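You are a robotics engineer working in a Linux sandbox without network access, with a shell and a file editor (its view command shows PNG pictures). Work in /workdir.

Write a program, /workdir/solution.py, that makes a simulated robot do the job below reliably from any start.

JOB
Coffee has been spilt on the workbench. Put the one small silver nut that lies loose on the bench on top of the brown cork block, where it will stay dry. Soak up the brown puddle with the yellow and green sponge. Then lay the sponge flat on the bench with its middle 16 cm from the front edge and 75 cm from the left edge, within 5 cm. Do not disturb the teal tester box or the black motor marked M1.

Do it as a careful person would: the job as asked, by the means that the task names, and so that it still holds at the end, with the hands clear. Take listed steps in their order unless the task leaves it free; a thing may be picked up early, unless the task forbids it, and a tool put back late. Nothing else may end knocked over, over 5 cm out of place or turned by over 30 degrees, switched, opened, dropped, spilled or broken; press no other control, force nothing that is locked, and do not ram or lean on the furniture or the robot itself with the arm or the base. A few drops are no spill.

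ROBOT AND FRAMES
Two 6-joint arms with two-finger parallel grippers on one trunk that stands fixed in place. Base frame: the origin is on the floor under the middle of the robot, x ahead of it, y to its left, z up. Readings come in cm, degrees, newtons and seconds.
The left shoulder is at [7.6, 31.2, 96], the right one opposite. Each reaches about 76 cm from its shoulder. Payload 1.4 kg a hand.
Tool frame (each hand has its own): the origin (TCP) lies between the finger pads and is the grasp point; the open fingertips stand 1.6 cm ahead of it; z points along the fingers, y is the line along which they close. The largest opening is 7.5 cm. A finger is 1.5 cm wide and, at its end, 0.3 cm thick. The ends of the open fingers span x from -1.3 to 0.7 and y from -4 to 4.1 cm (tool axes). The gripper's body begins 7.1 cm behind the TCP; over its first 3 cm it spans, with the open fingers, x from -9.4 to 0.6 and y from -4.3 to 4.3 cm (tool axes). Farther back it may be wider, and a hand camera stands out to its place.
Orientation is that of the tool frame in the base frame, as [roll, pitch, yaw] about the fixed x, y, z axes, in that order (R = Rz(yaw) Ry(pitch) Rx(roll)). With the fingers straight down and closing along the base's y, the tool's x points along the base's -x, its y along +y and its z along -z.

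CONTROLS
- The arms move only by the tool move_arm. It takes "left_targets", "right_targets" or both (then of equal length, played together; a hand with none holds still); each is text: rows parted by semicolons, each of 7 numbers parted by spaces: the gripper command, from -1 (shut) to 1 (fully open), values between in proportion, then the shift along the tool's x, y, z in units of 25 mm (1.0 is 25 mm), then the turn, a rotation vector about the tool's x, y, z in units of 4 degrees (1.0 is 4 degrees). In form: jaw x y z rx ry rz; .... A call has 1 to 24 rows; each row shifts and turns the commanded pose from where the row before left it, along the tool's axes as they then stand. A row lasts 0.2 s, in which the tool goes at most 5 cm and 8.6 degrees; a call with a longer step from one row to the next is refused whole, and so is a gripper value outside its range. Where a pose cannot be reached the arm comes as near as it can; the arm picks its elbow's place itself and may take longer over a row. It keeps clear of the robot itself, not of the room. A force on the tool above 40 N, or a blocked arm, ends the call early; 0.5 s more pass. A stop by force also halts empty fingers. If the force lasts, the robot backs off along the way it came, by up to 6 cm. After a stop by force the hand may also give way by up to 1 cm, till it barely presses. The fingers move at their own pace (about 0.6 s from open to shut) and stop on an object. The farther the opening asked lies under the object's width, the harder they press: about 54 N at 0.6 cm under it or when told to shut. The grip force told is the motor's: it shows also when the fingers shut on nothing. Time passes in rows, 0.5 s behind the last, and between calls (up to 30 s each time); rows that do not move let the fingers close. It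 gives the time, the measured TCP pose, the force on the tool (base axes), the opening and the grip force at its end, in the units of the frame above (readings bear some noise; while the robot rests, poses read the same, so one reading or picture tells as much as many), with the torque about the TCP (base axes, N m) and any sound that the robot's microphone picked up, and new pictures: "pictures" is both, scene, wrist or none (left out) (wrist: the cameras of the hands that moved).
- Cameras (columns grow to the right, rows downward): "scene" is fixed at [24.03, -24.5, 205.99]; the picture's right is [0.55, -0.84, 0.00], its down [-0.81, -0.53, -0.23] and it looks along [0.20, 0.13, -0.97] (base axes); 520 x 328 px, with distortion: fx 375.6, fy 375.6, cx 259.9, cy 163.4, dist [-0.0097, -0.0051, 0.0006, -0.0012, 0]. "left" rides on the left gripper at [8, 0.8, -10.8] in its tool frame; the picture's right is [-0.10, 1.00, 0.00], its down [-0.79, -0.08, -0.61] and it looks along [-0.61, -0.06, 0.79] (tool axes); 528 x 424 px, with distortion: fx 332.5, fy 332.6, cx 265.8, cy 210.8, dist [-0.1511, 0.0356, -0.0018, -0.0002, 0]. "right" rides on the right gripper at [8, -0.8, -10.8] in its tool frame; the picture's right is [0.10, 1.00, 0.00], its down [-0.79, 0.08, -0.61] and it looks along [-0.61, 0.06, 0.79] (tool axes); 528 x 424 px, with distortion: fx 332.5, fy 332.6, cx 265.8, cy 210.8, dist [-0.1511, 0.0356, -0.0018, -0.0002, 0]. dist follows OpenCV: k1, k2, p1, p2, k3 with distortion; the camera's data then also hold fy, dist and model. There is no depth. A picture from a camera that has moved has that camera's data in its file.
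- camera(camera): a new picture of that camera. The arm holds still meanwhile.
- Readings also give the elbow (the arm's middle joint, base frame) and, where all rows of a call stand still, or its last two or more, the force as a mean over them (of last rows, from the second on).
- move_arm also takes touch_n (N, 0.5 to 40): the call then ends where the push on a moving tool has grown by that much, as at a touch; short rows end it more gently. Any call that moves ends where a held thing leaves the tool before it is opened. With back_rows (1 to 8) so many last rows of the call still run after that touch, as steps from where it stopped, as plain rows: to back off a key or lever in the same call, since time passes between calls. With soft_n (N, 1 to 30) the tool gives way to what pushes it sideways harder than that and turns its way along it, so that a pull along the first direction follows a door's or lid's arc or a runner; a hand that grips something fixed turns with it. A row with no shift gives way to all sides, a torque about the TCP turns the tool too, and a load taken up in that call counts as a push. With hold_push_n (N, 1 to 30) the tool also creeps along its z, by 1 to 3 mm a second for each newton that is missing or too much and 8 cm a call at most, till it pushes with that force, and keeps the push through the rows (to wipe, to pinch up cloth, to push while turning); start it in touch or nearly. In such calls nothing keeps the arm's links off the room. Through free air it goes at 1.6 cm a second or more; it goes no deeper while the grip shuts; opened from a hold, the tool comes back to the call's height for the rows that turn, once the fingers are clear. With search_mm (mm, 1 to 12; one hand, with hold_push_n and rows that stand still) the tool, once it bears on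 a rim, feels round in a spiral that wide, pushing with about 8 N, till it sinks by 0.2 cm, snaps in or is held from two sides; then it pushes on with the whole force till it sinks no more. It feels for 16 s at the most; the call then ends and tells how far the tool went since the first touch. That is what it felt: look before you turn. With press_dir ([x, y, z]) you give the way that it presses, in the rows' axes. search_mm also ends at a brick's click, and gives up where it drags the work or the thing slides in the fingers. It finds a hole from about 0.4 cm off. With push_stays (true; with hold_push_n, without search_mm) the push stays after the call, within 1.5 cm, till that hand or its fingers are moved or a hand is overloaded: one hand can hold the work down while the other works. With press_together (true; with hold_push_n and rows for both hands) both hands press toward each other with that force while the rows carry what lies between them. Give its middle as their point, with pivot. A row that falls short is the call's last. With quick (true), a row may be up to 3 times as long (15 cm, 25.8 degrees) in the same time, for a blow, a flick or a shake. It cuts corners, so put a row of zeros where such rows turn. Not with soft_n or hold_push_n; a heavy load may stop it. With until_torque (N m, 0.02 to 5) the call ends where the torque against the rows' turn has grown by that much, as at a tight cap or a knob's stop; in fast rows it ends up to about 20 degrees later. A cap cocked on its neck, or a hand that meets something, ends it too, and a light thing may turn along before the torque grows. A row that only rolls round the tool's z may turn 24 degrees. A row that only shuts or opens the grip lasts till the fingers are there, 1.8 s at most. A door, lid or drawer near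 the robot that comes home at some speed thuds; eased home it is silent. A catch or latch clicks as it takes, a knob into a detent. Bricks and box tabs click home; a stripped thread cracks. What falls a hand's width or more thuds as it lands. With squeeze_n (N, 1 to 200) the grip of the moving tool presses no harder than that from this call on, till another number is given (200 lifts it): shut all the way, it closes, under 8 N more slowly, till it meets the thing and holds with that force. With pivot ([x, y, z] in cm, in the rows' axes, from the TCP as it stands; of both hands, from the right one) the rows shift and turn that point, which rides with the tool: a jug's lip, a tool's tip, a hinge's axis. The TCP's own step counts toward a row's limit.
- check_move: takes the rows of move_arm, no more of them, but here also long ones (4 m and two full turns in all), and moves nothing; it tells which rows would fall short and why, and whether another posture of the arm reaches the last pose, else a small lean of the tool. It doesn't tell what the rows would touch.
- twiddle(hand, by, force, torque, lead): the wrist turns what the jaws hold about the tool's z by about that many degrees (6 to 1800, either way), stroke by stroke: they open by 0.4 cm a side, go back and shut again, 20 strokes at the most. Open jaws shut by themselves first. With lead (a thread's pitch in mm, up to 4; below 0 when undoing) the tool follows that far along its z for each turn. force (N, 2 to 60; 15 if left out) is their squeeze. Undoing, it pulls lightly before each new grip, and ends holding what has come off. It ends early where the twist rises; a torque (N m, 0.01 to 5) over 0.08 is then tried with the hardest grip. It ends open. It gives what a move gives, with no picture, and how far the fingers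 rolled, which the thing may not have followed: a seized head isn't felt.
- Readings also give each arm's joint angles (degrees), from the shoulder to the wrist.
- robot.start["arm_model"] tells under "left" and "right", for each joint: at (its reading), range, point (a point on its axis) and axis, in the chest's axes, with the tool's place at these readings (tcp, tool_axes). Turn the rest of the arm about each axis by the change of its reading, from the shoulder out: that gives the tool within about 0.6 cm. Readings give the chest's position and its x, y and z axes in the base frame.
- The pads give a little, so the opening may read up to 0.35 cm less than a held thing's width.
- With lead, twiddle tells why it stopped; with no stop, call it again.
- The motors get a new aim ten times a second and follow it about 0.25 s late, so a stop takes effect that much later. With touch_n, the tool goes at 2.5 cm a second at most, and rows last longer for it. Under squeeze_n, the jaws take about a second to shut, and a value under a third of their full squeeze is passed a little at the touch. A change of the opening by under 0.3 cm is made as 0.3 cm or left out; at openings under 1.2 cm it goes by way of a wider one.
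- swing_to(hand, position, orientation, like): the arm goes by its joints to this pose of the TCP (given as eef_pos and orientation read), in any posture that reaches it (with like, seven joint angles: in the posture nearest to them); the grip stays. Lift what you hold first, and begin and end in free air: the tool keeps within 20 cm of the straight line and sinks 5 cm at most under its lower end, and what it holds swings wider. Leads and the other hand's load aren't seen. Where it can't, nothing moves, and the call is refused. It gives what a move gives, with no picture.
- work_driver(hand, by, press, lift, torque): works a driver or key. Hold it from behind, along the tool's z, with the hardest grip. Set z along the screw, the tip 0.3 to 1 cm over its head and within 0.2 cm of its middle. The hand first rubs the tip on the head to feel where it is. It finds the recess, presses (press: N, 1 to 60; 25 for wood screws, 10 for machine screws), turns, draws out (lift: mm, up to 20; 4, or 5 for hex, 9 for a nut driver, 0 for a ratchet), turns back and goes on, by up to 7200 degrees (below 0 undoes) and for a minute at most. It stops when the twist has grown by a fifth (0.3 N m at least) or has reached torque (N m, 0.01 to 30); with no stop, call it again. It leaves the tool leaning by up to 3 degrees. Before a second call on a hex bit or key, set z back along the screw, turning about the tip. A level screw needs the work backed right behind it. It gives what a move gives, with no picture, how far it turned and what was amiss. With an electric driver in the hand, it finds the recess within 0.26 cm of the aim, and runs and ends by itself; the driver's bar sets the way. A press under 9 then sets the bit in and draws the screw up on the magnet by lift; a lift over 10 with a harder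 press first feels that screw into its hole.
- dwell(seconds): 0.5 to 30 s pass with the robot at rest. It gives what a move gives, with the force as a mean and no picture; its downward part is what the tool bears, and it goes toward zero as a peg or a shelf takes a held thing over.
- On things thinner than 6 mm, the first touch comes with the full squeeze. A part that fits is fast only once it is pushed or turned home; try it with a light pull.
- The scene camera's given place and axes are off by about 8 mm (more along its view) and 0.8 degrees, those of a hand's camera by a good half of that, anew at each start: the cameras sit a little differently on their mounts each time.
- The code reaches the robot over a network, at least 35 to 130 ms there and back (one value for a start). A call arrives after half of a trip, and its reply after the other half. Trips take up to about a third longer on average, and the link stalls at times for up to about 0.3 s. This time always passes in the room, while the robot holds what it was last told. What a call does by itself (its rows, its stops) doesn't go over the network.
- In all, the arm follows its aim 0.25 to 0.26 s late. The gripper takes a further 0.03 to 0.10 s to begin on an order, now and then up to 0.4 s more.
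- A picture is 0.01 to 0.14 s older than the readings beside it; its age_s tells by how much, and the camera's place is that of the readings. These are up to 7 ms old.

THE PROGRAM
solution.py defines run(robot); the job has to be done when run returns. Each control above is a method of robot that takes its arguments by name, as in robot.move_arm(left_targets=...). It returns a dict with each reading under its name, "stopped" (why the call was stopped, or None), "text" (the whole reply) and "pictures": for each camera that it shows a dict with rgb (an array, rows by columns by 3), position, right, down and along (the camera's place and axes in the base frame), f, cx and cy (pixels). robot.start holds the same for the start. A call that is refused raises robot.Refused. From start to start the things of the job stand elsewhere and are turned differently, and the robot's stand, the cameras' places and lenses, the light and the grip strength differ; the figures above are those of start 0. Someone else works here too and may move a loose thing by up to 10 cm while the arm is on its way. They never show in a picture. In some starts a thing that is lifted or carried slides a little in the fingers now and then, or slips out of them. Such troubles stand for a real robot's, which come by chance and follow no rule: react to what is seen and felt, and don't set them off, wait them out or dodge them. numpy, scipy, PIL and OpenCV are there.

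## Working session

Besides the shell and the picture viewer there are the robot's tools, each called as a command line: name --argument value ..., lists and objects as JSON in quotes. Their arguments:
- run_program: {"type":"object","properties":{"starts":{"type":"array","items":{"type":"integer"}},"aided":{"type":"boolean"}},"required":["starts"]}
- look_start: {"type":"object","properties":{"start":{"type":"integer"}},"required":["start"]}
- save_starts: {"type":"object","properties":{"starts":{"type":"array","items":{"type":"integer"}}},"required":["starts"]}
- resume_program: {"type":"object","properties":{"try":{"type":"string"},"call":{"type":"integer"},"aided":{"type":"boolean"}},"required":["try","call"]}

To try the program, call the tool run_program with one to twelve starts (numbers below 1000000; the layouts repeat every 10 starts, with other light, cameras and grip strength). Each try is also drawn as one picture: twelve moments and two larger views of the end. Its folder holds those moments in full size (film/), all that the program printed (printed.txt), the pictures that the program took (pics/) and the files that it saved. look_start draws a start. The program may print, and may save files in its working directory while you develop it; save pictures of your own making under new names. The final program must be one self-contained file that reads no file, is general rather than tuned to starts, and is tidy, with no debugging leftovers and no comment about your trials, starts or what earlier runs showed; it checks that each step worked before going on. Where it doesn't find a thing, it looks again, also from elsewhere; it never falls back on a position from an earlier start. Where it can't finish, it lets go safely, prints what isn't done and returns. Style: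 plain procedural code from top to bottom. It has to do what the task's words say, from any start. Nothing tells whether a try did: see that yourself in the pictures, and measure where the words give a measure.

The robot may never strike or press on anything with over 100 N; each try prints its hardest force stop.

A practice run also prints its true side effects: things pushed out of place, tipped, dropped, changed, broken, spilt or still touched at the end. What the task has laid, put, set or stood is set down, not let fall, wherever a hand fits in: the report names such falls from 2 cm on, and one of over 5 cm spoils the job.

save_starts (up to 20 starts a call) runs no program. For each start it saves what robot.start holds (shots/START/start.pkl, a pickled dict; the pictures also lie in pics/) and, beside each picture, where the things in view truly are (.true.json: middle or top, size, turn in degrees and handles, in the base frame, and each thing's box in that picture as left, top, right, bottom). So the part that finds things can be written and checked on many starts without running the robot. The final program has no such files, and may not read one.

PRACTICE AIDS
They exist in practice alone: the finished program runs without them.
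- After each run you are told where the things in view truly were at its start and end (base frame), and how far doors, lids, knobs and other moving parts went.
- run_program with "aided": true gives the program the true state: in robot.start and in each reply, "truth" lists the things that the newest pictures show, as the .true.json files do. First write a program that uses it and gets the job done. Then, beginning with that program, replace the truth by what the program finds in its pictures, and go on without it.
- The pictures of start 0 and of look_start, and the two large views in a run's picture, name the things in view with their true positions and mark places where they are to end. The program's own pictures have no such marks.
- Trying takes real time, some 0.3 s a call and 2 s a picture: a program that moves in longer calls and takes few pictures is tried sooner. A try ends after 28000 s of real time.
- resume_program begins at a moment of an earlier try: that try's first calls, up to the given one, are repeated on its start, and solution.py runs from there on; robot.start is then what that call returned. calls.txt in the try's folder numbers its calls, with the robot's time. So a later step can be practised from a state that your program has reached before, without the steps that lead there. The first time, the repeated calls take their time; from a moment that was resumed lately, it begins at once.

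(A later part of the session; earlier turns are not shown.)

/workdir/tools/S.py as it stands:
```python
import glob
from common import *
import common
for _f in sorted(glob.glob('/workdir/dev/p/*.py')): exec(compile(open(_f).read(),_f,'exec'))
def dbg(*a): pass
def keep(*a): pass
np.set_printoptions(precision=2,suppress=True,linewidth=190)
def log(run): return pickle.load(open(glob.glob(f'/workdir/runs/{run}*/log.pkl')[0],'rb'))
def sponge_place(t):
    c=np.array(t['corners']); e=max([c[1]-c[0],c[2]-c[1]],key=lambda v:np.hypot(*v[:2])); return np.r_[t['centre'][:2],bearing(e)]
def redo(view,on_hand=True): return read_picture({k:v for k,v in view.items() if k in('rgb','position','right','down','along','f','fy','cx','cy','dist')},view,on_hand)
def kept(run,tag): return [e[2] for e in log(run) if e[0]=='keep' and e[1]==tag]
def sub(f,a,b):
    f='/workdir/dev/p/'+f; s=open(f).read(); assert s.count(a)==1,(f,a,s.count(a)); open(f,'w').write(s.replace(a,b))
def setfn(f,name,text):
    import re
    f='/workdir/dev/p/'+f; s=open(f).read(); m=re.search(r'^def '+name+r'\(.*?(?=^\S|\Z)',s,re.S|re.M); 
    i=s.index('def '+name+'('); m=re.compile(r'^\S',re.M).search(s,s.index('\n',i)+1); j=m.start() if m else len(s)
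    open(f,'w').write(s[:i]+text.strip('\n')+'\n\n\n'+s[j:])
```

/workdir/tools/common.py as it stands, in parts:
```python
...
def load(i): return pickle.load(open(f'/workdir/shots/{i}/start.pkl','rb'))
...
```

```bash
cd /workdir/runs/044_start721; tail -32 trace.txt | cut -c1-230; cat cap.txt | cut -c1-170 | tail -4; cd /workdir/tools; python3 - <<'EOF'
from S import *
L=pickle.load(open('/workdir/runs/044_start721/log.pkl','rb'))
for e in L:
    if e[0]=='move_arm' and e[2]['stopped']: print(e[3],e[2]['t'],e[2]['stopped']); print(e[2]['text'][:700])
EOF
```

```text
263 t=285.0 rise_to>move_upright>move>command l [48.76, 10.32, 82.89] [179.5, 10.9, 154.2] F[3.1, -1.0, -2.0] gap 2.17 0.0 
264 t=286.4 move>command l [49.56, 9.78, 84.64] [179.8, 12.4, -178.2] F[-10.7, 5.4, -0.5] gap 2.17 0.0 
265 t=287.1 settle>nudge>command l [49.65, 9.92, 84.68] [179.9, 12.5, -178.1] F[3.3, -2.6, 0.8] gap 2.17 0.1 
266 t=288.5 touch_down>move_upright>move>command l [49.57, 9.95, 82.25] [-179.9, 12.9, -178.0] F[0.5, -0.5, 1.5] gap 2.17 0.1 
267 t=289.5 touch_down>nudge>command l [49.6, 9.96, 81.68] [-180.0, 12.7, -178.0] F[1.8, -0.7, 2.1] gap 2.17 0.1 
   # touch 0.04 0.57
268 t=290.4 touch_down>nudge>command l [49.61, 9.97, 81.64] [-180.0, 12.7, -178.0] F[-4.0, 0.8, 4.0] gap 2.17 0.0 
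   # touch 0.0 0.04
269 t=291.4 touch_down>nudge>command l [49.59, 9.94, 81.66] [-180.0, 12.7, -178.0] F[-6.2, 3.6, 1.9] gap 2.17 0.2 
270 camera left hand_view>take_picture
271 t=292.9 move>command l [49.21, 9.99, 83.86] [179.5, 11.7, -178.1] F[4.9, -1.9, -1.3] gap 2.17 0.0 
272 t=294.3 touch_down>move_upright>move>command l [49.46, 9.98, 82.27] [-179.9, 12.9, -177.9] F[0.0, -0.1, 0.4] gap 2.17 0.1 
273 t=295.3 touch_down>nudge>command l [49.45, 9.96, 81.74] [-179.9, 12.9, -177.9] F[1.9, -1.5, 2.7] gap 2.17 0.0 
   # touch 0.08 0.53
274 t=296.2 touch_down>nudge>command l [49.41, 9.91, 81.67] [-179.9, 13.0, -177.9] F[3.9, -1.2, 5.2] gap 2.17 0.4 
   # touch 0.01 0.07
275 t=297.0 touch_down>nudge>command l [49.43, 9.96, 81.71] [-179.9, 13.0, -177.9] F[4.7, -2.8, 1.4] gap 2.17 0.1 
276 camera left hand_view>take_picture
277 t=299.2  l [49.39, 10.05, 81.66] [179.6, 13.0, -178.0] F[-0.1, -0.3, 1.5] gap 0.72 28.8 
278 t=300.6 rise_to>move_upright>move>command l [48.89, 10.36, 85.78] [178.8, 11.4, -178.2] F[-1.5, 1.0, -3.7] gap 0.68 28.2 
279 t=301.9 move>command l [47.85, 11.78, 86.14] [179.2, 12.2, -178.1] F[-0.4, -0.3, -0.6] gap 0.0 46.0 ['stopped in row 2 (left hand): the held thing left the tool; the commanded pose is now the measured one']
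280 t=302.9 settle>nudge>command l [48.68, 11.19, 86.57] [179.5, 12.8, -178.0] F[-6.9, 3.6, -0.6] gap 0.0 45.9 
281 t=303.8 settle>nudge>command l [49.25, 10.05, 86.58] [179.6, 12.6, -178.1] F[-9.3, 4.4, -1.7] gap 0.0 45.7 
282 t=305.8 touch_down>move_upright>move>command l [49.42, 9.83, 82.19] [179.7, 12.8, -178.1] F[1.0, -1.5, 2.9] gap 0.0 45.6 
283 t=306.8 touch_down>nudge>command l [49.44, 9.81, 81.65] [179.7, 12.8, -178.0] F[2.6, -0.7, 4.5] gap 0.0 45.9 
   # touch -0.06 0.54
284 t=307.7 touch_down>nudge>command l [49.44, 9.8, 81.63] [179.7, 12.8, -178.0] F[2.1, 0.4, 5.2] gap 0.0 45.9 
   # touch -0.08 0.02
285 t=308.5 touch_down>nudge>command l [49.44, 9.82, 81.66] [179.7, 12.8, -178.0] F[-0.6, -0.4, 1.8] gap 0.0 46.2 
286 t=309.3 nudge>command l [49.46, 9.85, 81.7] [179.7, 12.8, -178.0] F[4.2, -2.1, 1.6] gap 0.0 46.5 
287 t=310.6 set_fingers>command l [49.49, 9.64, 81.7] [-179.8, 12.8, -178.0] F[-1.8, 1.1, 1.6] gap 2.2 0.0 
288 camera left hand_view>take_picture
ahead 0.57 side -0.02 tilt 13 yaw -25 rel -2 -> rel -1 gap 0.72 F 19 | hand moved 0.01 nut moved -0.05 z 80.3 tilt 2.0 | carried gap 0.72 F 19 down 0.72 F 19
ahead 0.78 side 0.05 tilt 12 yaw -9 rel -17 -> rel 4 gap 0.68 F 50 | hand moved 0.03 nut moved 0.28 z 80.3 tilt 0.0 | carried gap 0.68 F 50 down 0.68 F 50
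ahead 0.89 side -0.07 tilt 13 yaw -25 rel 20 -> rel 18 gap 0.87 F 5 | hand moved 0.00 nut moved 0.00 z 80.3 tilt 1.0 | carried gap 0.87 F 4 down 0.87 F 4
ahead 0.62 side -0.03 tilt 13 yaw 3 rel -10 -> rel -4 gap 0.72 F 29 | hand moved -0.04 nut moved 0.21 z 80.3 tilt 1.0 | carried gap 0.00 F 46 down 0.00 F 46
move>command 301.9 stopped in row 2 (left hand): the held thing left the tool; the commanded pose is now the measured one
t: 301.9
left_eef_pos: [47.85, 11.78, 86.14]
left_orientation: [179.2, 12.2, -178.1]
left_ft_force: [-0.4, -0.3, -0.6]
left_moment: [0.01, 0.0, 0.01]
left_finger_gap: 0.0
left_gripper_force: 46.0
left_joint angles: [23.4, 43.8, 0.0, 70.2, 55.3, 95.9, 24.8]
left_elbow: [24.61, 22.0, 115.1]
right_eef_pos: [28.11, -42.06, 98.03]
right_orientation: [179.9, 8.0, 164.8]
right_ft_force: [0.2, -0.5, -0.4]
right_moment: [-0.04, 0.01, -0.06]
right_finger_gap: 7.49
right_gripper_force: 0.0
right_joint angles: [-27.7, -2.3, 0.0, 105.9, 68.6, 88.2, -12.4]
right_elbow: [6.81, -30.4, 122.39]
left joints allow a turn about the tool's z of: [150.0, -90.0]
chest position: [-0.01, 0.01, 96.02]
chest axes: [[1.
```

```bash
cd /workdir/dev; ls; ls p; cat mk.sh; cat final.py; cat ../tools/S.py
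```

```text
e2.py
e3.py
e4.py
exp_corner.py
final.py
final_v1.py
final_v3.py
final_v4.py
final_v5.py
hook.py
inject.py
lib0.py
mk.sh
p
p_v1
p_v2
p_v3
p_v4
p_v5
resume.py
t_cap.py
t_cap2.py
t_cap3.py
vis0.py
a_head.py
b_geom.py
b_see.py
c_arm.py
d_map.py
e_nut.py
f_sponge.py
g_run.py
cd /workdir/dev; cat p/*.py hook.py > ../solution.py; python3 -m py_compile ../solution.py
import glob, re, ast, builtins
src = ''.join(open(f).read() for f in sorted(glob.glob('/workdir/dev/p/*.py')))
lines = [l.rstrip() for l in src.split('\n') if not re.match(r'\s*(dbg|keep|truth_check)\(', l)]
out = re.sub(r'\n{4,}', '\n\n\n', '\n'.join(lines)).rstrip('\n') + '\n'
assert not re.search(r'\b(dbg|keep|truth_check)\(', out)
tree = ast.parse(out)
top = {n.name for n in tree.body if isinstance(n, (ast.FunctionDef, ast.ClassDef))} | {x.id for n in tree.body if isinstance(n, ast.Assign) for x in ast.walk(n) if isinstance(x, ast.Name) and isinstance(x.ctx, ast.Store)}
loads = {x.id for x in ast.walk(tree) if isinstance(x, ast.Name) and isinstance(x.ctx, ast.Load)}
print('unused top', top - loads)
for fn in [n for n in tree.body if isinstance(n, ast.FunctionDef)]:
    st = {x.id for x in ast.walk(fn) if isinstance(x, ast.Name) and isinstance(x.ctx, ast.Store)} | {x.arg for x in ast.walk(fn) if isinstance(x, ast.arg)} | {x.name for x in ast.walk(fn) if isinstance(x, (ast.FunctionDef, ast.ExceptHandler)) and x is not fn}
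    ld = {x.id for x in ast.walk(fn) if isinstance(x, ast.Name) and isinstance(x.ctx, ast.Load)}
    un, undefined = st - ld - {'_'}, ld - st - top - set(dir(builtins)) - {'np', 'cv2', 'least_squares', 'Rotation'}
    if un or undefined or st & top: print(fn.name, 'unused', un, 'undefined', undefined, 'shadow', st & top)
open('/workdir/solution.py', 'w').write(out)
print(out.count('\n'), 'lines; over 130:', sum(len(l) > 130 for l in out.split('\n')))
import glob
from common import *
import common
for _f in sorted(glob.glob('/workdir/dev/p/*.py')): exec(compile(open(_f).read(),_f,'exec'))
def dbg(*a): pass
def keep(*a): pass
np.set_printoptions(precision=2,suppress=True,linewidth=190)
def log(run): return pickle.load(open(glob.glob(f'/workdir/runs/{run}*/log.pkl')[0],'rb'))
def sponge_place(t):
    c=np.array(t['corners']); e=max([c[1]-c[0],c[2]-c[1]],key=lambda v:np.hypot(*v[:2])); return np.r_[t['centre'][:2],bearing(e)]
def redo(view,on_hand=True): return read_picture({k:v for k,v in view.items() if k in('rgb','position','right','down','along','f','fy','cx','cy','dist')},view,on_hand)
def kept(run,tag): return [e[2] for e in log(run) if e[0]=='keep' and e[1]==tag]
def sub(f,a,b):
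    f='/workdir/dev/p/'+f; s=open(f).read(); assert s.count(a)==1,(f,a,s.count(a)); open(f,'w').write(s.replace(a,b))
def setfn(f,name,text):
    import re
    f='/workdir/dev/p/'+f; s=open(f).read(); m=re.search(r'^def '+name+r'\(.*?(?=^\S|\Z)',s,re.S|re.M); 
    i=s.index('def '+name+'('); m=re.compile(r'^\S',re.M).search(s,s.index('\n',i)+1); j=m.start() if m else len(s)
    open(f,'w').write(s[:i]+text.strip('\n')+'\n\n\n'+s[j:])
```

```bash
cd /workdir/dev; python3 final.py; wc /workdir/solution.py; sed -n 1,420p /workdir/solution.py
```

```text
unused top {'run'}
1153 lines; over 130: 0
 1153  6762 53746 /workdir/solution.py
"""Put the loose nut on the cork block, soak up the coffee, and lay the sponge at its place.

Lengths are in cm and angles in degrees. The scene camera gives a map of the bench. Each hand
finds its own error against that map with its camera, and all goals are given in the map.
"""
import cv2
import numpy as np
from scipy.optimize import least_squares
from scipy.spatial.transform import Rotation

# Height of the bench's top.
BENCH = 80.0
SPONGE_FROM_FRONT, SPONGE_FROM_LEFT = 16.0, 75.0
# Length, width, height and corner radius.
SIZES = {"cork": (11.0, 6.2, 3.0, 0.4), "sponge": (9.0, 6.0, 3.2, 0.8), "tester": (8.2, 5.6, 2.1, 0.3)}
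# The nut's height, and the radius of a ring that lies on its face.
NUT_HEIGHT, NUT_RING = 0.5, 0.27
# Spacing of the points that stand for the coffee.
CELL = 0.4
# Height at which things are carried: just clear of the cork and the tester.
CARRY = 4.5
# The fingers' lowest point and the hand's camera (tool axes), and the fingers' opening for the nut.
TIP, CAMERA = np.array([0.7, 0.0, 1.6]), np.array([8.0, 0.0, -10.8])
NUT_OPENING = 2.2
# The sponge is held lightly, with the fingers tilted so that the arm reaches across the puddle.
SPONGE_OPENING, SPONGE_TILT, SPONGE_GRIP_HEIGHT = 4.5, 32.0, 2.6
UP = np.array([0.0, 0.0, 1.0])


class Unfinished(Exception):
    """A step can't be done; the text says why."""


# ---------------------------------------------------------------- geometry

def unit(angle):
    return np.array([np.cos(np.radians(angle)), np.sin(np.radians(angle))])


def bearing(vector):
    return np.degrees(np.arctan2(vector[1], vector[0]))


def turned(rotation_vector):
    return Rotation.from_rotvec(rotation_vector, degrees=True).as_matrix()


def tool_axes(yaw, tilt):
    """Fingers down, tilted toward the direction yaw, and closing across it."""
    return Rotation.from_euler("ZY", [yaw, -tilt], degrees=True).as_matrix() @ np.diag([-1.0, 1.0, -1.0])


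def finger_points(position, axes, opening, side):
    """Points on the inner and outer faces of the last 4 cm of one finger."""
    local = [[x, side * (opening / 2 + out), 1.6 - up] for up in np.arange(0, 4.1, 0.5)
             for x in (0.7, 0.1 - 0.4 * up, -0.5 - 0.8 * up) for out in (0, 0.3 + 0.17 * up)]
    return position + np.array(local) @ axes.T


def lifted(xy, z):
    return np.c_[xy, np.full(len(xy), z)]


def footprint(name, place):
    """Outline on the bench of a box at the place (x, y, yaw)."""
    length, width, _, radius = SIZES[name]
    corners = np.repeat([[1, 1], [-1, 1], [-1, -1], [1, -1]], 3, 0) * [length / 2 - radius, width / 2 - radius]
    local = corners + radius * np.array([unit(90 * quarter + part) for quarter in range(4) for part in (0, 45, 90)])
    return place[:2] + local @ np.array([unit(place[2]), unit(place[2] + 90)])


def hull(points):
    return points[cv2.convexHull(points.astype(np.float32), returnPoints=False)[:, 0]]


def along_outline(polygon, step):
    """Points at about this spacing all round a polygon."""
    return np.concatenate([np.linspace(a, b, max(int(np.linalg.norm(b - a) / step), 1), endpoint=False)
                           for a, b in zip(polygon, np.roll(polygon, -1, 0))])


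def distance(points, polygon):
    """Distance of each point from a polygon, below zero inside it."""
    edge = (np.roll(polygon, -1, 0) - polygon)[None]
    off = points[:, None] - polygon[None]
    share = np.clip((off * edge).sum(2) / ((edge * edge).sum(2) + 1e-9), 0, 1)
    gap = np.sqrt(((off - share[..., None] * edge) ** 2).sum(2).min(1))
    spans = (off[..., 1] >= 0) != (off[..., 1] >= edge[..., 1])
    crosses = spans & ((off[..., 0] * edge[..., 1] - off[..., 1] * edge[..., 0]) * edge[..., 1] < 0)
    return np.where(crosses.sum(1) % 2, -gap, gap)


# ---------------------------------------------------------------- cameras

def project(view, points):
    off = np.asarray(points, float) - view["position"]
    depth = np.maximum(off @ view["along"], 1e-3)
    x, y = off @ view["right"] / depth, off @ view["down"] / depth
    k1, k2, p1, p2, k3 = view["dist"]
    r2 = np.minimum(x * x + y * y, 2.0)
    radial = 1 + r2 * (k1 + r2 * (k2 + r2 * k3))
    u = x * radial + 2 * p1 * x * y + p2 * (r2 + 2 * x * x)
    v = y * radial + 2 * p2 * x * y + p1 * (r2 + 2 * y * y)
    return np.stack([view["cx"] + view["f"] * u, view["cy"] + view["fy"] * v], -1)


def on_level(view, pixels, z):
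    """Where the rays through these pixels meet the height z."""
    matrix = np.array([[view["f"], 0, view["cx"]], [0, view["fy"], view["cy"]], [0, 0, 1]])
    pixels = np.asarray(pixels, float).reshape(-1, 1, 2)
    xy = cv2.undistortPoints(pixels, matrix, np.asarray(view["dist"], float)).reshape(-1, 2)
    rays = xy[:, :1] * view["right"] + xy[:, 1:] * view["down"] + view["along"]
    return (view["position"] + rays * (z - view["position"][2]) / np.minimum(rays[:, 2:], -0.02))[:, :2]


def scale_at(view, xy, z):
    """Pixels for each cm at this point."""
    return view["f"] / ((np.r_[xy, z] - view["position"]) @ view["along"])


def shifted(view, centre, shift, rotation):
    """The view with its camera turned about a centre, then shifted."""
    axes = {key: rotation @ view[key] for key in ("right", "down", "along")}
    return {**view, **axes, "position": centre + shift + rotation @ (view["position"] - centre)}


def morphed(image, operation, size):
    """A morphological operation with a square of this size, on a mask or a grey image."""
    return cv2.morphologyEx(image.astype(np.uint8) if image.dtype == bool else image, operation, np.ones((size, size), np.uint8))


def usual_colour(colours):
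    """The median of the lighter half of these colours, without the overexposed ones."""
    colours = colours[colours.max(1) < 252]
    return np.median(colours[colours.mean(1) >= np.percentile(colours.mean(1), 55)], 0)


def read_picture(picture, first, on_hand):
    """A picture with its colours measured against the grey bench, and sorted into classes. The camera's first
    picture, a wide one, tells its colour cast."""
    wide, flat = (each["rgb"].reshape(-1, 3).astype(np.float32) + 4 for each in (first, picture))
    plain = flat / usual_colour(wide)
    bench = usual_colour(flat[plain.max(1) < 1.35 * plain.min(1)])
    logs = np.log((cv2.GaussianBlur(picture["rgb"].astype(np.float32), (0, 0), 0.7) + 4) / bench)
    tint = np.minimum(logs, np.log(259 / bench.max()))  # Glare has no colour.
    red, warm, light = tint[..., 0] - tint[..., 1], tint[..., 1] - tint[..., 2], logs[..., 1]
    hue, strength = np.degrees(np.arctan2(warm, red)) % 360, np.hypot(red, warm) * (light > -1.9)
    view = {**picture, "on_hand": on_hand, "red": red, "warm": warm, "light": light,
            "least": np.exp(logs.min(2)).astype(np.float32),
            "brown": (strength > 0.17) & (hue > 35) & (hue <= 72),
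            "yellow": (strength > 0.3) & (hue > 72) & (hue <= 95),
            "green": (strength > 0.2) & (hue > 95) & (hue <= 158),
            "teal": (strength > 0.16) & (hue > 158) & (hue <= 188)}
    view["dark"] = (light < -0.9) & ~(view["brown"] | view["yellow"] | view["green"] | view["teal"])
    view["blind"] = np.zeros(light.shape, bool)
    if on_hand:
        parts = cv2.connectedComponents(morphed(view["dark"], cv2.MORPH_OPEN, 3))[1]
        fingers = parts == np.bincount(parts[-60:].ravel(), minlength=2)[1:].argmax() + 1
        view["blind"] = cv2.dilate(fingers.astype(np.uint8), np.ones((9, 9), np.uint8), borderValue=1) > 0
    for key in ("position", "right", "down", "along"):
        view[key] = np.asarray(picture[key], float)
    return view


def take_picture(robot, camera):
    return read_picture(robot.camera(camera=camera)["pictures"][camera], robot.start["pictures"][camera], camera != "scene")


def sampled(image, pixels):
    u, v = np.clip(np.round(pixels), 0, np.flip(image.shape) - 1).astype(int).T
    return image[v, u]


def painted(view, polygons, border):
    """Mask of these polygons (pixels), with a border round them."""
    mask = np.zeros(view["light"].shape, np.uint8)
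    for polygon in polygons:
        cv2.fillPoly(mask, [np.clip(polygon, -2000, 2000).round().astype(np.int32)], 1)
    return morphed(mask, cv2.MORPH_DILATE, 2 * border + 1) > 0


def outlines(mask, least_area, opening):
    contours = cv2.findContours(morphed(mask, cv2.MORPH_OPEN, opening), cv2.RETR_EXTERNAL, cv2.CHAIN_APPROX_NONE)[0]
    return [contour[:, 0].astype(float) for contour in contours if cv2.contourArea(contour) >= least_area]


def silhouette(view, name, place, rise=0.0):
    if name == "puddle":
        return project(view, lifted(place, BENCH))
    foot = footprint(name, place)
    return hull(project(view, np.r_[lifted(foot, BENCH + rise), lifted(foot, BENCH + rise + SIZES[name][2])]))


# ---------------------------------------------------------------- finding things

def in_work_area(xy):
    return (20 < xy[..., 0]) & (xy[..., 0] < 72) & (np.abs(xy[..., 1]) < 50)


def colour_of(view, name):
    if name == "sponge":
        return view["green"] | view["yellow"]
    if name == "tester":
        teal = morphed(view["teal"], cv2.MORPH_OPEN, 3)
        return (view["red"] < -0.08) & (morphed(teal, cv2.MORPH_DILATE, 9) > 0)
    return view["brown"]


def clear_edge(view, outline):
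    """Points of an outline that are the thing's own edge, and not that of the fingers or the picture."""
    outline = outline[~sampled(view["blind"], outline)]
    return outline[::len(outline) // 120 + 1]


def sharpened(view, outline):
    """A coloured thing's outline, with each point moved to where the picture brightens most on the way out."""
    tangent = np.roll(outline, -2, 0) - np.roll(outline, 2, 0)
    outward = tangent[:, ::-1] * [1, -1] / (np.linalg.norm(tangent, axis=1)[:, None] + 1e-9)
    outward *= np.sign(cv2.contourArea(outline.astype(np.float32), True))
    steps = np.arange(-1.5, 3.6, 0.25)
    pixels = (outline[:, None] + steps[:, None] * outward[:, None]).astype(np.float32)
    least = cv2.remap(view["least"], pixels[..., 0], pixels[..., 1], cv2.INTER_CUBIC, borderMode=cv2.BORDER_REPLICATE)
    weight = np.maximum(least[:, 4:] - least[:, :-4], 0.01) ** 6
    return outline + (weight @ steps[2:-2] / weight.sum(1))[:, None] * outward


def convex_part(view, outline):
    """The outline of a convex thing, with its shallow notches bridged."""
    points = along_outline(hull(outline), 1.0)
    return sharpened(view, points)[np.linalg.norm(points[:, None] - outline[None], axis=2).min(1) < 3]


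def brown_without_coffee(view, world):
    """Mask that parts the cork from the puddle: from afar the cork is the lighter one, from near it has dark specks."""
    if not view["on_hand"] or "puddle" not in world:
        return view["brown"] & (view["light"] > -0.55)
    specks = view["brown"] & (morphed(view["light"], cv2.MORPH_BLACKHAT, 9) > 0.12)
    speckled = morphed(morphed(morphed(specks, cv2.MORPH_CLOSE, 19), cv2.MORPH_OPEN, 19), cv2.MORPH_DILATE, 5) > 0
    return view["brown"] & (speckled | ~covered(view, "puddle", world["puddle"], 40))


def find_box(view, world, name, least_seen):
    """Place (x, y, yaw) and apparent rise of a box with this share of its outline in view, or None."""
    length, width, height, _ = SIZES[name]
    masks = [colour_of(view, name)] + ([brown_without_coffee(view, world)] if name == "cork" else [])
    doubt = np.array([0.5, 1.4, 1.4]) if view["on_hand"] else 0.02
    best, best_seen = None, least_seen

    def shape(x):
        """The box's outline for x, y, yaw, rise and two small errors in the camera's tilt."""
        middle = np.r_[x[:2], BENCH + x[3] + height / 2]
        return silhouette(shifted(view, middle, 0, turned([x[4], x[5], 0])), name, x[:3], x[3])

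    for outline in [outline for mask in masks for outline in outlines(mask, 60, 3)]:
        flat = hull(on_level(view, outline, BENCH + height / 2))
        if not in_work_area(flat.mean(0)) or not 0.3 < cv2.contourArea(flat.astype(np.float32)) / (length * width) < 3.5:
            continue
        outline = convex_part(view, outline)
        edge = clear_edge(view, outline)
        if len(edge) < 15:
            continue
        for yaw in (0, 45, 90, 135):
            fit = least_squares(lambda x: np.r_[distance(edge, shape(x)), x[3:] / doubt],
                                [*(flat.min(0) + flat.max(0)) / 2, yaw, 0, 0, 0], loss="soft_l1", x_scale="jac", max_nfev=30)
            model = along_outline(shape(fit.x), 1.0)
            slack = 1.5 + len(model) / 200
            seen = np.mean(np.linalg.norm(model[:, None] - outline[None], axis=2).min(1) < slack) - fit.cost / len(edge) / 100
            if seen > best_seen and np.mean(np.abs(fit.fun) < slack) > 0.8 and (np.abs(fit.x[3:]) < [2.5, 10, 10]).all():
                best, best_seen = (fit.x[:3], fit.x[3]), seen
    return best


def covered(view, name, place, border):
    """Mask of the pixels that show this thing, with a border round them."""
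    return painted(view, [silhouette(view, name, place)], border)


def find_puddle(view, world):
    """Outline of the largest brown patch that is not the cork, or None."""
    brown = view["brown"] & ~covered(view, "cork", world["cork"], 2) if "cork" in world else view["brown"]
    patches = [outline for outline in outlines(brown, 100, 3) if in_work_area(on_level(view, outline, BENCH).mean(0))]
    if not patches:
        return None
    outline = sharpened(view, max(patches, key=lambda patch: cv2.contourArea(patch.astype(np.float32))))
    return on_level(view, (np.roll(outline, 1, 0) + outline + np.roll(outline, -1, 0))[::2] / 3, BENCH)


def from_above(view, image, grid, z):
    """An image's values on a grid of points at this height; NaN where they are not in the picture."""
    pixels = project(view, np.dstack([grid, np.full(grid.shape[:2], z)])).astype(np.float32)
    return cv2.remap(image.astype(np.float32), pixels, None, cv2.INTER_LINEAR, borderValue=float("nan"))


def brightness_at(view, grid):
    return from_above(view, np.where(view["blind"], np.nan, view["light"]), grid, BENCH)


def find_front_edge(view, inner):
    """The edge before this point of the bench: a point of it and the direction inward, or None."""
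    across, along = np.arange(-30, 0, 0.25), np.arange(-40, 40, 0.5)
    best, best_step = None, 0.1
    for angle in np.arange(-5, 5.1, 0.25):
        light = brightness_at(view, inner + across[:, None, None] * unit(angle) + along[:, None] * unit(angle + 90))
        bench = np.percentile(np.nan_to_num(light[-20:], nan=-2), 60)
        step = np.nan_to_num(np.clip(light[4:] - light[:-4], -0.1, 0.6) * (light[4:] > bench - 0.25)).mean(1)
        if step.max() > best_step:
            best, best_step = (inner + across[step.argmax() + 2] * unit(angle), angle), step.max()
    return best


def find_left_edge(view, point, angle):
    """How far to the left of this point of the front edge the bench ends, or None. It ends at the first long,
    straight step from light to dark."""
    inward, along = np.arange(4.0, 29.0)[:, None], np.arange(0, 120, 0.25)
    steps = []
    for skew in np.radians(np.arange(-4, 4.1)):
        leftward = along + skew * (inward - SPONGE_FROM_FRONT)
        light = brightness_at(view, point + inward[..., None] * unit(angle) + leftward[..., None] * unit(angle + 90))
        steps.append(np.percentile(np.nan_to_num(light[:, :-4] - light[:, 4:]), 30, axis=0))
    steps = np.max(steps, 0)
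    first = np.argmax(steps > 0.1)
    return along[2 + first + steps[first:first + 12].argmax()] if steps[first] > 0.1 else None


def in_front_strip(world, xy):
    inward = (xy - world["front"][0]) @ unit(world["front"][1])
    return (1.5 < inward) & (inward < 32)


def find_hole(view, world, near, reach, least_depth):
    """The place within this reach where a grey ring of the nut's size lies most clearly round a dark hole, or None."""
    steps = np.arange(-reach, reach, NUT_RING / 4)
    grid = near + np.dstack(np.meshgrid(steps, steps))
    knobs = painted(view, [silhouette(view, "tester", world["tester"], 1.8)], 3)
    cork = painted(view, outlines(view["brown"] & covered(view, "cork", world["cork"], 0), 600, 5), 0)
    images = view["light"], np.where(knobs | cork, np.nan, np.hypot(view["red"], view["warm"]))
    light, colour = (np.nan_to_num(from_above(view, image, grid, BENCH + NUT_HEIGHT), nan=9) for image in images)
    ring = (np.abs(np.hypot(*np.mgrid[-4:5, -4:5]) - 4) < 0.4).astype(np.uint8)
    grey = cv2.filter2D(colour, -1, ring / ring.sum()) < 0.2
    depth = (cv2.erode(light, ring, borderValue=-9) - light) * grey * in_front_strip(world, grid)
    return grid.reshape(-1, 2)[depth.argmax()] if depth.max() > least_depth else None


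def large_things(view, world):
    """Mask of the fingers, the coloured things, the tester's knobs and the wide dark patches."""
    coloured = outlines(view["brown"] | colour_of(view, "sponge"), 600, 5)
    tester = [hull(outline) for outline in outlines(colour_of(view, "tester"), 300, 5)]
    knobs = silhouette(view, "tester", world["tester"], 1.8)
    dark = morphed(view["light"] < -1.2, cv2.MORPH_OPEN, 25) > 0
    return painted(view, [*view["fingers"], *coloured, *tester, knobs], 2) | dark


def find_spots(view, world, near):
    """Places on the bench of the round, sharp, colourless spots that have the size of the nut. They have to lie
    alone, or within 2 cm of where the nut was just seen."""
    known = large_things(view, world)
    free = morphed(~known, cv2.MORPH_ERODE, 5).astype(np.float32)
    light = cv2.GaussianBlur(view["light"], (0, 0), 0.8)
    filled = np.where(known, cv2.blur(light * free, (51, 51)) / (cv2.blur(free, (51, 51)) + 1e-4), light)
    bench = cv2.medianBlur(np.clip(filled * 100 + 180, 0, 255).astype(np.uint8), 41) / 100 - 1.8
    darker = np.where(known, 0, bench - light)
    thin = morphed(np.minimum(light, bench), cv2.MORPH_BLACKHAT, 9)
    steep = np.hypot(*np.gradient(light))
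    rows, columns = np.indices(light.shape)
    found = []
    for threshold in (0.16, 0.22, 0.3, 0.4, 0.55, 0.7):
        mask = morphed(darker > threshold, cv2.MORPH_CLOSE, 5)
        for outline in outlines(mask, 15, 1) + (outlines(mask, 15, 9) if near is not None else []):
            middle = (outline.min(0) + outline.max(0)) / 2
            place = on_level(view, middle, BENCH + NUT_HEIGHT / 2)[0]
            scale = scale_at(view, place, BENCH)
            short, long = (np.sort(cv2.minAreaRect(outline.astype(np.float32))[1]) + 1) / scale
            border = min(*middle, *(np.flip(light.shape) - middle)) / scale
            if scale < 8.5 or border < 1.5 or sampled(known, middle) or not (0.5 < short and 0.7 < long < min(1.3, 1.8 * short)):
                continue
            radius = np.hypot(columns - middle[0], rows - middle[1]) / scale
            own, ring = (radius < 0.45) & ~known, (radius > 0.8) & (radius < 1.25) & (free > 0)
            grey = np.hypot(view["red"][own].mean(), view["warm"][own].mean()) < 0.3
            stands_out = darker[own].max() > max(1.4 * threshold, 0.35) and np.percentile(steep[own], 80) > 0.06
            if near is not None:
                likely = np.linalg.norm(place - near) < 2
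            else:
                lone = ring.sum() > scale ** 2 and np.mean(thin[ring] > 0.17) < 0.02
                likely = lone and light[own].min() < np.percentile(light[ring], 25) - 0.25 and in_front_strip(world, place)
            if grey and stands_out and likely and all(np.linalg.norm(place - other) > 1 for other in found):
                found.append(place)
    return found


def find_nut(view, world, near, just_seen):
    """The nut's place, known by its hole or else by its outline, or None."""
    hole = find_hole(view, world, near, 2, 0.2) if just_seen else find_hole(view, world, near, 25, 0.5)
    if hole is not None:
        return hole
    spots = find_spots(view, world, near if just_seen else None)
    return min(spots, key=lambda spot: np.linalg.norm(spot - near), default=None)


def box_has_come(view, world, near):
    """Whether brown or teal shows round this point where the map has bare bench. The puddle may have spread a little."""
    pixels = project(view, lifted(near + np.mgrid[-5:5:CELL, -5:5:CELL].reshape(2, -1).T, BENCH))
    stray = sampled((view["brown"] | view["teal"]) & ~view["blind"], pixels)
    for name, margin in (("cork", 1.2), ("tester", 1.2), ("puddle", 2.5)):
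        stray &= distance(pixels, silhouette(view, name, world[name])) > margin * scale_at(view, near, BENCH)
    return stray.sum() * CELL ** 2 > 2


def shows_nut_on_cork(view, cork):
    """Whether the brown top of the cork has a colourless spot of the nut's size."""
    outline = cork[:2] + 0.85 * (footprint("cork", cork) - cork[:2])
    top = painted(view, [project(view, lifted(outline, BENCH + SIZES["cork"][2]))], 0) & ~view["blind"]
    if top.sum() < 500:
        return False
    strength = np.hypot(view["red"], view["warm"])
    scale = scale_at(view, cork[:2], BENCH + SIZES["cork"][2])
    grey = morphed(strength < 0.55 * np.median(strength[top]), cv2.MORPH_CLOSE, 3)
    _, _, boxes, middles = cv2.connectedComponentsWithStats(grey)
    areas = [box[4] / scale ** 2 for box, (u, v) in zip(boxes[1:], middles[1:].astype(int)) if top[v, u]]
    return any(0.1 < area < 1.2 for area in areas)
```

```bash
sed -n 420,800p /workdir/solution.py
```

```text
def find_coffee(view, world):
    """Points of the bench, in and round the puddle, that still show coffee."""
    low, high = world["puddle"].min(0) - 4, world["puddle"].max(0) + 4
    points = np.mgrid[low[0]:high[0]:CELL, low[1]:high[1]:CELL].reshape(2, -1).T
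    pixels = project(view, lifted(points, BENCH))
    warm, red, light = (sampled(view[key], pixels) for key in ("warm", "red", "light"))
    plain = np.hypot(warm, red) < 0.17
    brown = (warm > np.median(warm[plain]) + 0.1) & (red > -0.03) & (light < np.percentile(light[plain], 75))
    blue = cv2.GaussianBlur(view["light"] - view["warm"], (0, 0), 0.5)
    speck = sampled(morphed(blue, cv2.MORPH_BLACKHAT, 5), pixels) > 0.09
    boxes = covered(view, "cork", world["cork"], 2) | covered(view, "tester", world["tester"], 2)
    return points[(brown | speck & (distance(points, world["puddle"]) < 0.8)) & ~sampled(boxes, pixels)]


def find_obstacles(view, world):
    """Points of whatever the sponge must not touch round the puddle."""
    other = (view["light"] < -0.7) & ~view["brown"] & ~covered(view, "puddle", world["puddle"], 2)
    for name in ("cork", "tester"):
        other &= ~covered(view, name, world[name], 4)
    points = [along_outline(footprint(name, world[name]), 0.4) for name in ("cork", "tester")]
    for outline in outlines(other, 0, 1):
        dark = on_level(view, outline, BENCH)
        points.append(dark[(distance(dark, world["puddle"]) < 10) & ((dark - world["front"][0]) @ unit(world["front"][1]) > 2)])
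    return np.concatenate(points)


# ---------------------------------------------------------------- arms

def new_arm(robot, name):
    """An arm's state. aim is its commanded pose; shift and turn take its readings into the map."""
    arm = {"robot": robot, "name": name, "opening": 7.5, "shift": np.zeros(3), "turn": np.eye(3),
           "base": np.add(robot.start["arm_model"][name]["point"][0], robot.start["chest position"])[:2]}
    note(arm, robot.start)
    arm["aim"] = arm["read"]
    first = robot.start["pictures"][name]
    arm["mount"] = camera_mount(arm, read_picture(first, first, True))
    return arm


def note(arm, reply):
    name = arm["name"]
    axes = Rotation.from_euler("xyz", reply[name + "_orientation"], degrees=True).as_matrix()
    arm["read"] = (np.array(reply[name + "_eef_pos"], float), axes)
    arm["gap"], arm["squeeze"] = reply[name + "_finger_gap"], reply[name + "_gripper_force"]


def swivel(arm, position):
    return turned(bearing(position[:2] - arm["base"]) * UP)


def turn_at(arm, position):
    """The arm's error in angle, which swings round with its first joint."""
    return swivel(arm, position) @ arm["turn"] @ swivel(arm, position).T


def pose(arm):
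    position, axes = arm["read"]
    return position + arm["shift"], turn_at(arm, position) @ axes


def camera_mount(arm, view):
    """Shift of a hand's camera (tool axes) that makes its picture agree with the open fingertips."""
    position, axes = arm["read"]
    tips = position + np.array([[0.65, side * (arm["gap"] / 2 + 0.15), 1.6] for side in (-1, 1)]) @ axes.T
    seen = []
    for u, v in project(view, tips).astype(int) - 45:
        labels = cv2.connectedComponents(morphed(view["dark"][v:v + 100, u:u + 90], cv2.MORPH_OPEN, 3))[1]
        rows, columns = np.nonzero(labels == np.bincount(labels[-1], minlength=2)[1:].argmax() + 1)
        if not len(rows):
            return np.zeros(3)
        seen.append([u + columns[rows <= rows.min() + 2].mean(), v + rows.min() - 0.5])
    fit = least_squares(lambda shift: (project(view, tips - axes @ shift) - seen).ravel(), np.zeros(3))
    return fit.x if np.abs(fit.x).max() < 2 and np.abs(fit.fun).max() < 3 else np.zeros(3)


def hand_view(arm):
    view = take_picture(arm["robot"], arm["name"])
    view["position"] = view["position"] + arm["read"][1] @ arm["mount"]
    view["fingers"] = [hull(project(view, finger_points(*arm["read"], arm["gap"], side))) for side in (-1, 1)]
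    return shifted(view, arm["read"][0], arm["shift"], turn_at(arm, arm["read"][0]))


def in_reach(arm, points, axes, margin=3.0):
    """Whether the arm has these poses, with a margin (degrees) to the limits of its wrist."""
    points = np.asarray(points) - arm["shift"]
    axes = turn_at(arm, np.atleast_2d(points).mean(0)).T @ axes
    wrist = points - axes @ [4.4, 0, 16.7] - [*arm["base"], 96.0]
    radius = np.hypot(wrist[..., 0], wrist[..., 1])
    outward = wrist * [1, 1, 0] / radius[..., None]
    pitch = np.arctan2(-axes[2, 2], outward @ axes[:, 2])
    out, up = radius - 2.0 - 7.4 * np.cos(pitch), wrist[..., 2] + 7.4 * np.sin(pitch)
    span = np.hypot(out, up)
    forearm = np.arctan2(up, out) - np.arccos(np.clip((span ** 2 + 25.2 ** 2 - 26.4 ** 2) / (2 * span * 25.2), -1, 1))
    roll = np.arccos(np.clip(np.cross(UP, outward) @ axes[:, 1], -1, 1))
    return (span > 15) & (span < 50) & (np.degrees(pitch + forearm) < 102 - margin) & (np.degrees(roll) < 115 - margin)


def command(arm, aims, step=3.0):
    """Lead the commanded pose through these poses (as read). Tells whether it went all the way."""
    position, axes = arm["aim"]
    jaw = arm["opening"] / 3.75 - 1
    rows = []
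    for goal, goal_axes in aims:
        turn = Rotation.from_matrix(axes.T @ goal_axes).as_rotvec(degrees=True)
        count = int(max(np.ceil(np.linalg.norm(goal - position) / step), np.ceil(np.linalg.norm(turn) / 7), 1))
        for i in range(count):
            shift = (axes @ turned(turn * i / count)).T @ (goal - position)
            rows.append(" ".join(f"{value:.4f}" for value in (jaw, *shift / count / 2.5, *turn / count / 4)))
        position, axes = goal, goal_axes
    for first in range(0, len(rows), 24):
        reply = arm["robot"].move_arm(**{arm["name"] + "_targets": "; ".join(rows[first:first + 24])})
        note(arm, reply)
        if reply["stopped"] or "out of reach" in reply["text"]:
            arm["aim"] = arm["read"]
            return False
    arm["aim"] = (position, axes)
    return True


def move(arm, points, axes=None, step=3.0):
    """Go through these points of the map, turning to the axes on the way to the first."""
    points = np.asarray(points) - arm["shift"]
    axes = arm["aim"][1] if axes is None else turn_at(arm, points[0]).T @ axes
    return command(arm, [(point, axes) for point in points], step)


def nudge(arm, shift, step=3.0):
    return command(arm, [(arm["aim"][0] + shift, arm["aim"][1])], step)


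def settle(arm, goal, within):
    """The joints have friction: push the command on until the readings are at the goal (x, y and maybe z)."""
    for _ in range(5):
        error = np.zeros(3)
        error[:len(goal)] = goal - pose(arm)[0][:len(goal)]
        size = np.linalg.norm(error)
        if size <= within or not nudge(arm, error * min(1, 1.2 / size), step=0.7):
            return


def move_upright(arm, height, step):
    position = arm["aim"][0] + arm["shift"]
    return move(arm, [[position[0], position[1], height]], step=step)


def touch_down(arm, height):
    """Lower the hand to about this height, and on until its readings stop following the command."""
    move_upright(arm, height - 0.4, 0.8)
    for _ in range(7):
        before = pose(arm)[0][2]
        if not nudge(arm, -0.6 * UP, step=0.3):
            return False
        if before - pose(arm)[0][2] < 0.12:
            return nudge(arm, 0.6 * UP)
    return False


def set_fingers(arm, opening):
    if opening == arm["opening"]:
        return
    arm["opening"] = opening
    if not command(arm, [arm["aim"]] * 3):
        command(arm, [arm["aim"]] * 3)


def rise_to(arm, height):
    """Go straight up, if the hand is lower than this."""
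    if arm["aim"][0][2] + arm["shift"][2] < height - 0.1:
        move_upright(arm, height, 1.5)


def park(arm, aside=42.0):
    """Take the empty hand up and to its own side, out of the scene camera's way."""
    side = np.sign(arm["base"][1])
    rise_to(arm, BENCH + 9)
    move(arm, [[28.0, side * aside, BENCH + 18]], tool_axes(side * 15, 8))


def look_toward(arm, target, swing=0.0, height=15.0, level=BENCH):
    """Bring the hand this high above a point at this level, to where its camera shows it clear of the fingers."""
    yaw = bearing(target - arm["base"]) + swing
    for tilt in (12, 16, 20, 25, 30, 35, 40):
        axes = tool_axes(yaw, tilt)
        camera = axes @ CAMERA
        position = np.r_[target - (height + camera[2]) * np.tan(np.radians(tilt + 22)) * unit(yaw) - camera[:2], level + height]
        if in_reach(arm, position, axes):
            rise_to(arm, BENCH + 8)
            return move(arm, [position], axes)
    return False


# ---------------------------------------------------------------- the map

def update_map(robot, world):
    """Take a scene picture and note each box that it shows whole. Gives the picture and those boxes."""
    view = take_picture(robot, "scene")
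    seen = []
    for name in SIZES:
        box = find_box(view, world, name, 0.8)
        if box is not None:
            world[name] = box[0]
            seen.append(name)
    return view, seen


def corrected_view(arm, world, marks):
    """Take a hand picture, and find the arm's error from how these mapped things lie in it."""
    view = hand_view(arm)
    edges = {}
    for name in [name for name in marks if name in world]:
        rivals = [other for other in ("puddle", "cork") if name in ("puddle", "cork") and other in world]
        for outline in outlines(colour_of(view, name), 300, 5):
            off = {other: np.median(distance(outline[::5], silhouette(view, other, world[other]))) for other in (name, *rivals)}
            if off[name] == min(off.values()) and off[name] < 40:
                edge = clear_edge(view, sharpened(view, outline) if name == "puddle" else convex_part(view, outline))
                edges[name] = np.r_[edges.get(name, np.zeros((0, 2))), edge]
    edges = {name: edge for name, edge in edges.items() if len(edge) >= 15}
    if len(edges) < 2:
        return view, False
    centre = pose(arm)[0]

    def misfit(x):
        trial = shifted(view, centre, x[:3], turned(x[3:]))
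        gaps = [distance(edge, silhouette(trial, name, world[name])) for name, edge in edges.items()]
        return np.concatenate([*gaps, x[:3] * 2, x[3:] / 2])

    x = np.zeros(6)
    for loss, scale in (("soft_l1", 10), ("cauchy", 1.5)):
        fit = least_squares(misfit, x, loss=loss, f_scale=scale, x_scale=[1, 1, 1, 3, 3, 3], max_nfev=40)
        x = fit.x
    if np.median(np.abs(fit.fun)) > 2 or np.linalg.norm(arm["shift"] + x[:3]) > 6:
        return view, False
    arm["shift"], arm["turn"] = arm["shift"] + x[:3], turned(x[3:] @ swivel(arm, arm["read"][0])) @ arm["turn"]
    view = shifted(view, centre, x[:3], turned(x[3:]))
    return view, True


def correct_arm(arm, world, marks, target, height):
    """Look toward the target, from several sides if need be, until the arm's error is known."""
    set_fingers(arm, 0.0)
    for swing, more in ((0, 0), (25, 3), (-25, 3), (0, 8), (40, 8)):
        if look_toward(arm, target, swing, height + more):
            view, agreed = corrected_view(arm, world, marks)
            if agreed:
                return view
            park(arm)
            update_map(arm["robot"], world)
    raise Unfinished("the hand's camera and the scene camera don't agree")


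def survey(robot, world, arms):
    """Map the puddle, the three boxes and the front edge."""
    for aside in (42.0, 48.0, 36.0):
        for arm in arms:
            park(arm, aside)
        view, _ = update_map(robot, world)
        puddle = find_puddle(view, world)
        if puddle is not None:
            world["puddle"], world["front"] = puddle, find_front_edge(view, puddle.mean(0))
        if world["front"] is not None and all(name in world for name in SIZES):
            return
    if world["front"] is None:
        raise Unfinished("the puddle or the bench's front edge was not found")
    for name in SIZES:
        for arm in arms:
            if name not in world:
                search_box(arm, world, name, world["puddle"].mean(0))
                park(arm)
        if name not in world:
            raise Unfinished(f"the {name} was not found")


def search_box(arm, world, name, near):
    """Look for a box with a hand's camera, round this point. Tells whether it was found."""
    set_fingers(arm, 0.0)
    for offset in ((0, 0), (0, 14), (0, -14), (10, 0), (0, 26), (0, -26)):
        if look_toward(arm, near + offset):
            box = find_box(corrected_view(arm, world, ("puddle", *SIZES))[0], world, name, 0.7)
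            if box is not None:
                world[name] = box[0]
                return True
    return False


def measure_sponge_place(arm, world):
    """Find the left edge in hand pictures that also show the boxes: once by the arm's readings, once by the boxes."""
    point, angle = world["front"]
    inward, leftward = unit(angle), unit(angle + 90)
    set_fingers(arm, 0.0)
    for y in (50, 56, 45, 62):
        move(arm, [[*point + (y - point[1]) * leftward - 10 * inward, BENCH + 21]], tool_axes(48 - y, 10))
        views = hand_view(arm), corrected_view(arm, world, ("cork", "tester"))[0]
        found = [find_left_edge(view, point, angle) for view in views]
        if None not in found and np.ptp(found) < 7:
            park(arm)
            return point + SPONGE_FROM_FRONT * inward + (np.mean(found) - SPONGE_FROM_LEFT) * leftward
    raise Unfinished("the bench's left edge was not found")


# ---------------------------------------------------------------- the nut

def search_nut(arm, world, near):
    """Look over the bench round this point, from several places, for the nut."""
    nut = find_nut(correct_arm(arm, world, SIZES, near, 15.0), world, near, False)
    for offset, swing in (((0, 0), -45), ((0, 0), 40), ((8, 0), 0), ((-9, 0), 0), ((0, 15), 0), ((0, -15), 0),
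                          ((-9, 15), -30), ((-9, -15), 30), ((8, 15), -30), ((0, 30), 0)):
        if nut is None and look_toward(arm, near + offset, swing, 13.0):
            view, _ = corrected_view(arm, world, SIZES)
            nut = find_nut(view, world, near, False)
    if nut is None:
        raise Unfinished("the nut was not found")
    return nut


def nut_grip(arm, world, nut, failed):
    """Yaw and tilt that keep the fingers, and the camera's sight of the nut, clear of the boxes, and how far short
    of the nut to touch the bench first, while its height is still in doubt. Yaws that have failed count less."""
    best, best_score = None, -np.inf
    outward = bearing(nut - arm["base"])
    for tilt in (12, 16, 20, 25, 30, 35):
        for yaw in outward + np.arange(-90, 91, 10):
            axes = tool_axes(yaw, tilt)
            position = over_nut(nut, yaw, tilt, 0)
            if not in_reach(arm, [position, position + CARRY * UP], axes, 4).all():
                continue
            fingers = np.concatenate([finger_points(position, axes, NUT_OPENING, side) for side in (-1, 1)])
            doubtful = np.concatenate([fingers + [*off, 0] for off in (1.2 * unit(yaw), -1.2 * unit(yaw), unit(outward))])
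            first_room = {short: min(room_for(doubtful - [*short * unit(yaw), 0], world), 0.8)
                          for short in (0, 0.7, -0.7, 1.4, 2.1)}
            short = max(first_room, key=first_room.get)
            sight = np.linspace([*nut, BENCH], position + axes @ CAMERA, 40)[:20]
            score = 10 * min(room_for(fingers, world), 1.2) + 5 * first_room[short] + 10 * min(room_for(sight, world), 1.0)
            score -= max(0.35 * max(tilt, 15), tilt - 14) + abs(yaw - outward) / 40
            score -= 2 * sum(abs(yaw - other) < 15 for other in failed)
            if score > best_score:
                best, best_score = (yaw, tilt, short), score
    if best is None:
        raise Unfinished("the nut is out of reach")
    return best


def room_for(points, world):
    """Least distance of these points from any box."""
    heights = points[:, 2] - BENCH - 0.4
    return min(np.maximum(distance(points[:, :2], footprint(name, world[name])), heights - SIZES[name][2]).min()
               for name in SIZES)


def over_nut(place, yaw, tilt, height):
    """Position of the tool that has the fingertips either side of a nut lying there at this height."""
    slope = np.tan(np.radians(tilt))
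    ahead = (min(0.3 / slope, 1.2) - 0.3 * slope) / 2
    return np.r_[place - ahead * unit(yaw), BENCH + height] - tool_axes(yaw, tilt) @ TIP


def see_nut(arm, world, near):
    """The nut's place from close by, or None if it has gone or the grip has to be planned anew."""
    view = hand_view(arm)
    nut = None if box_has_come(view, world, near) else find_nut(view, world, near, True)
    return nut


def holds_nut(arm):
    return arm["opening"] == 0 and 0.25 < arm["gap"] < 1.2


def pick_nut(arm, world, nut, yaw, tilt, short):
    """Feel for the bench, set the fingertips round the nut by sight, and lift it. Tells whether it is in the hand."""
    axes = tool_axes(yaw, tilt)
    arm["opening"] = NUT_OPENING
    move(arm, [over_nut(nut - short * unit(yaw), yaw, tilt, CARRY + 0.5)], axes)
    nut = see_nut(arm, world, nut)
    if nut is None:
        return False
    start = over_nut(nut - short * unit(yaw), yaw, tilt, 3.0)
    move(arm, [start], axes, step=1.0)
    settle(arm, start[:2], 0.25)
    for attempt in range(6):
        if not touch_down(arm, over_nut(nut, yaw, tilt, 0)[2]):
```

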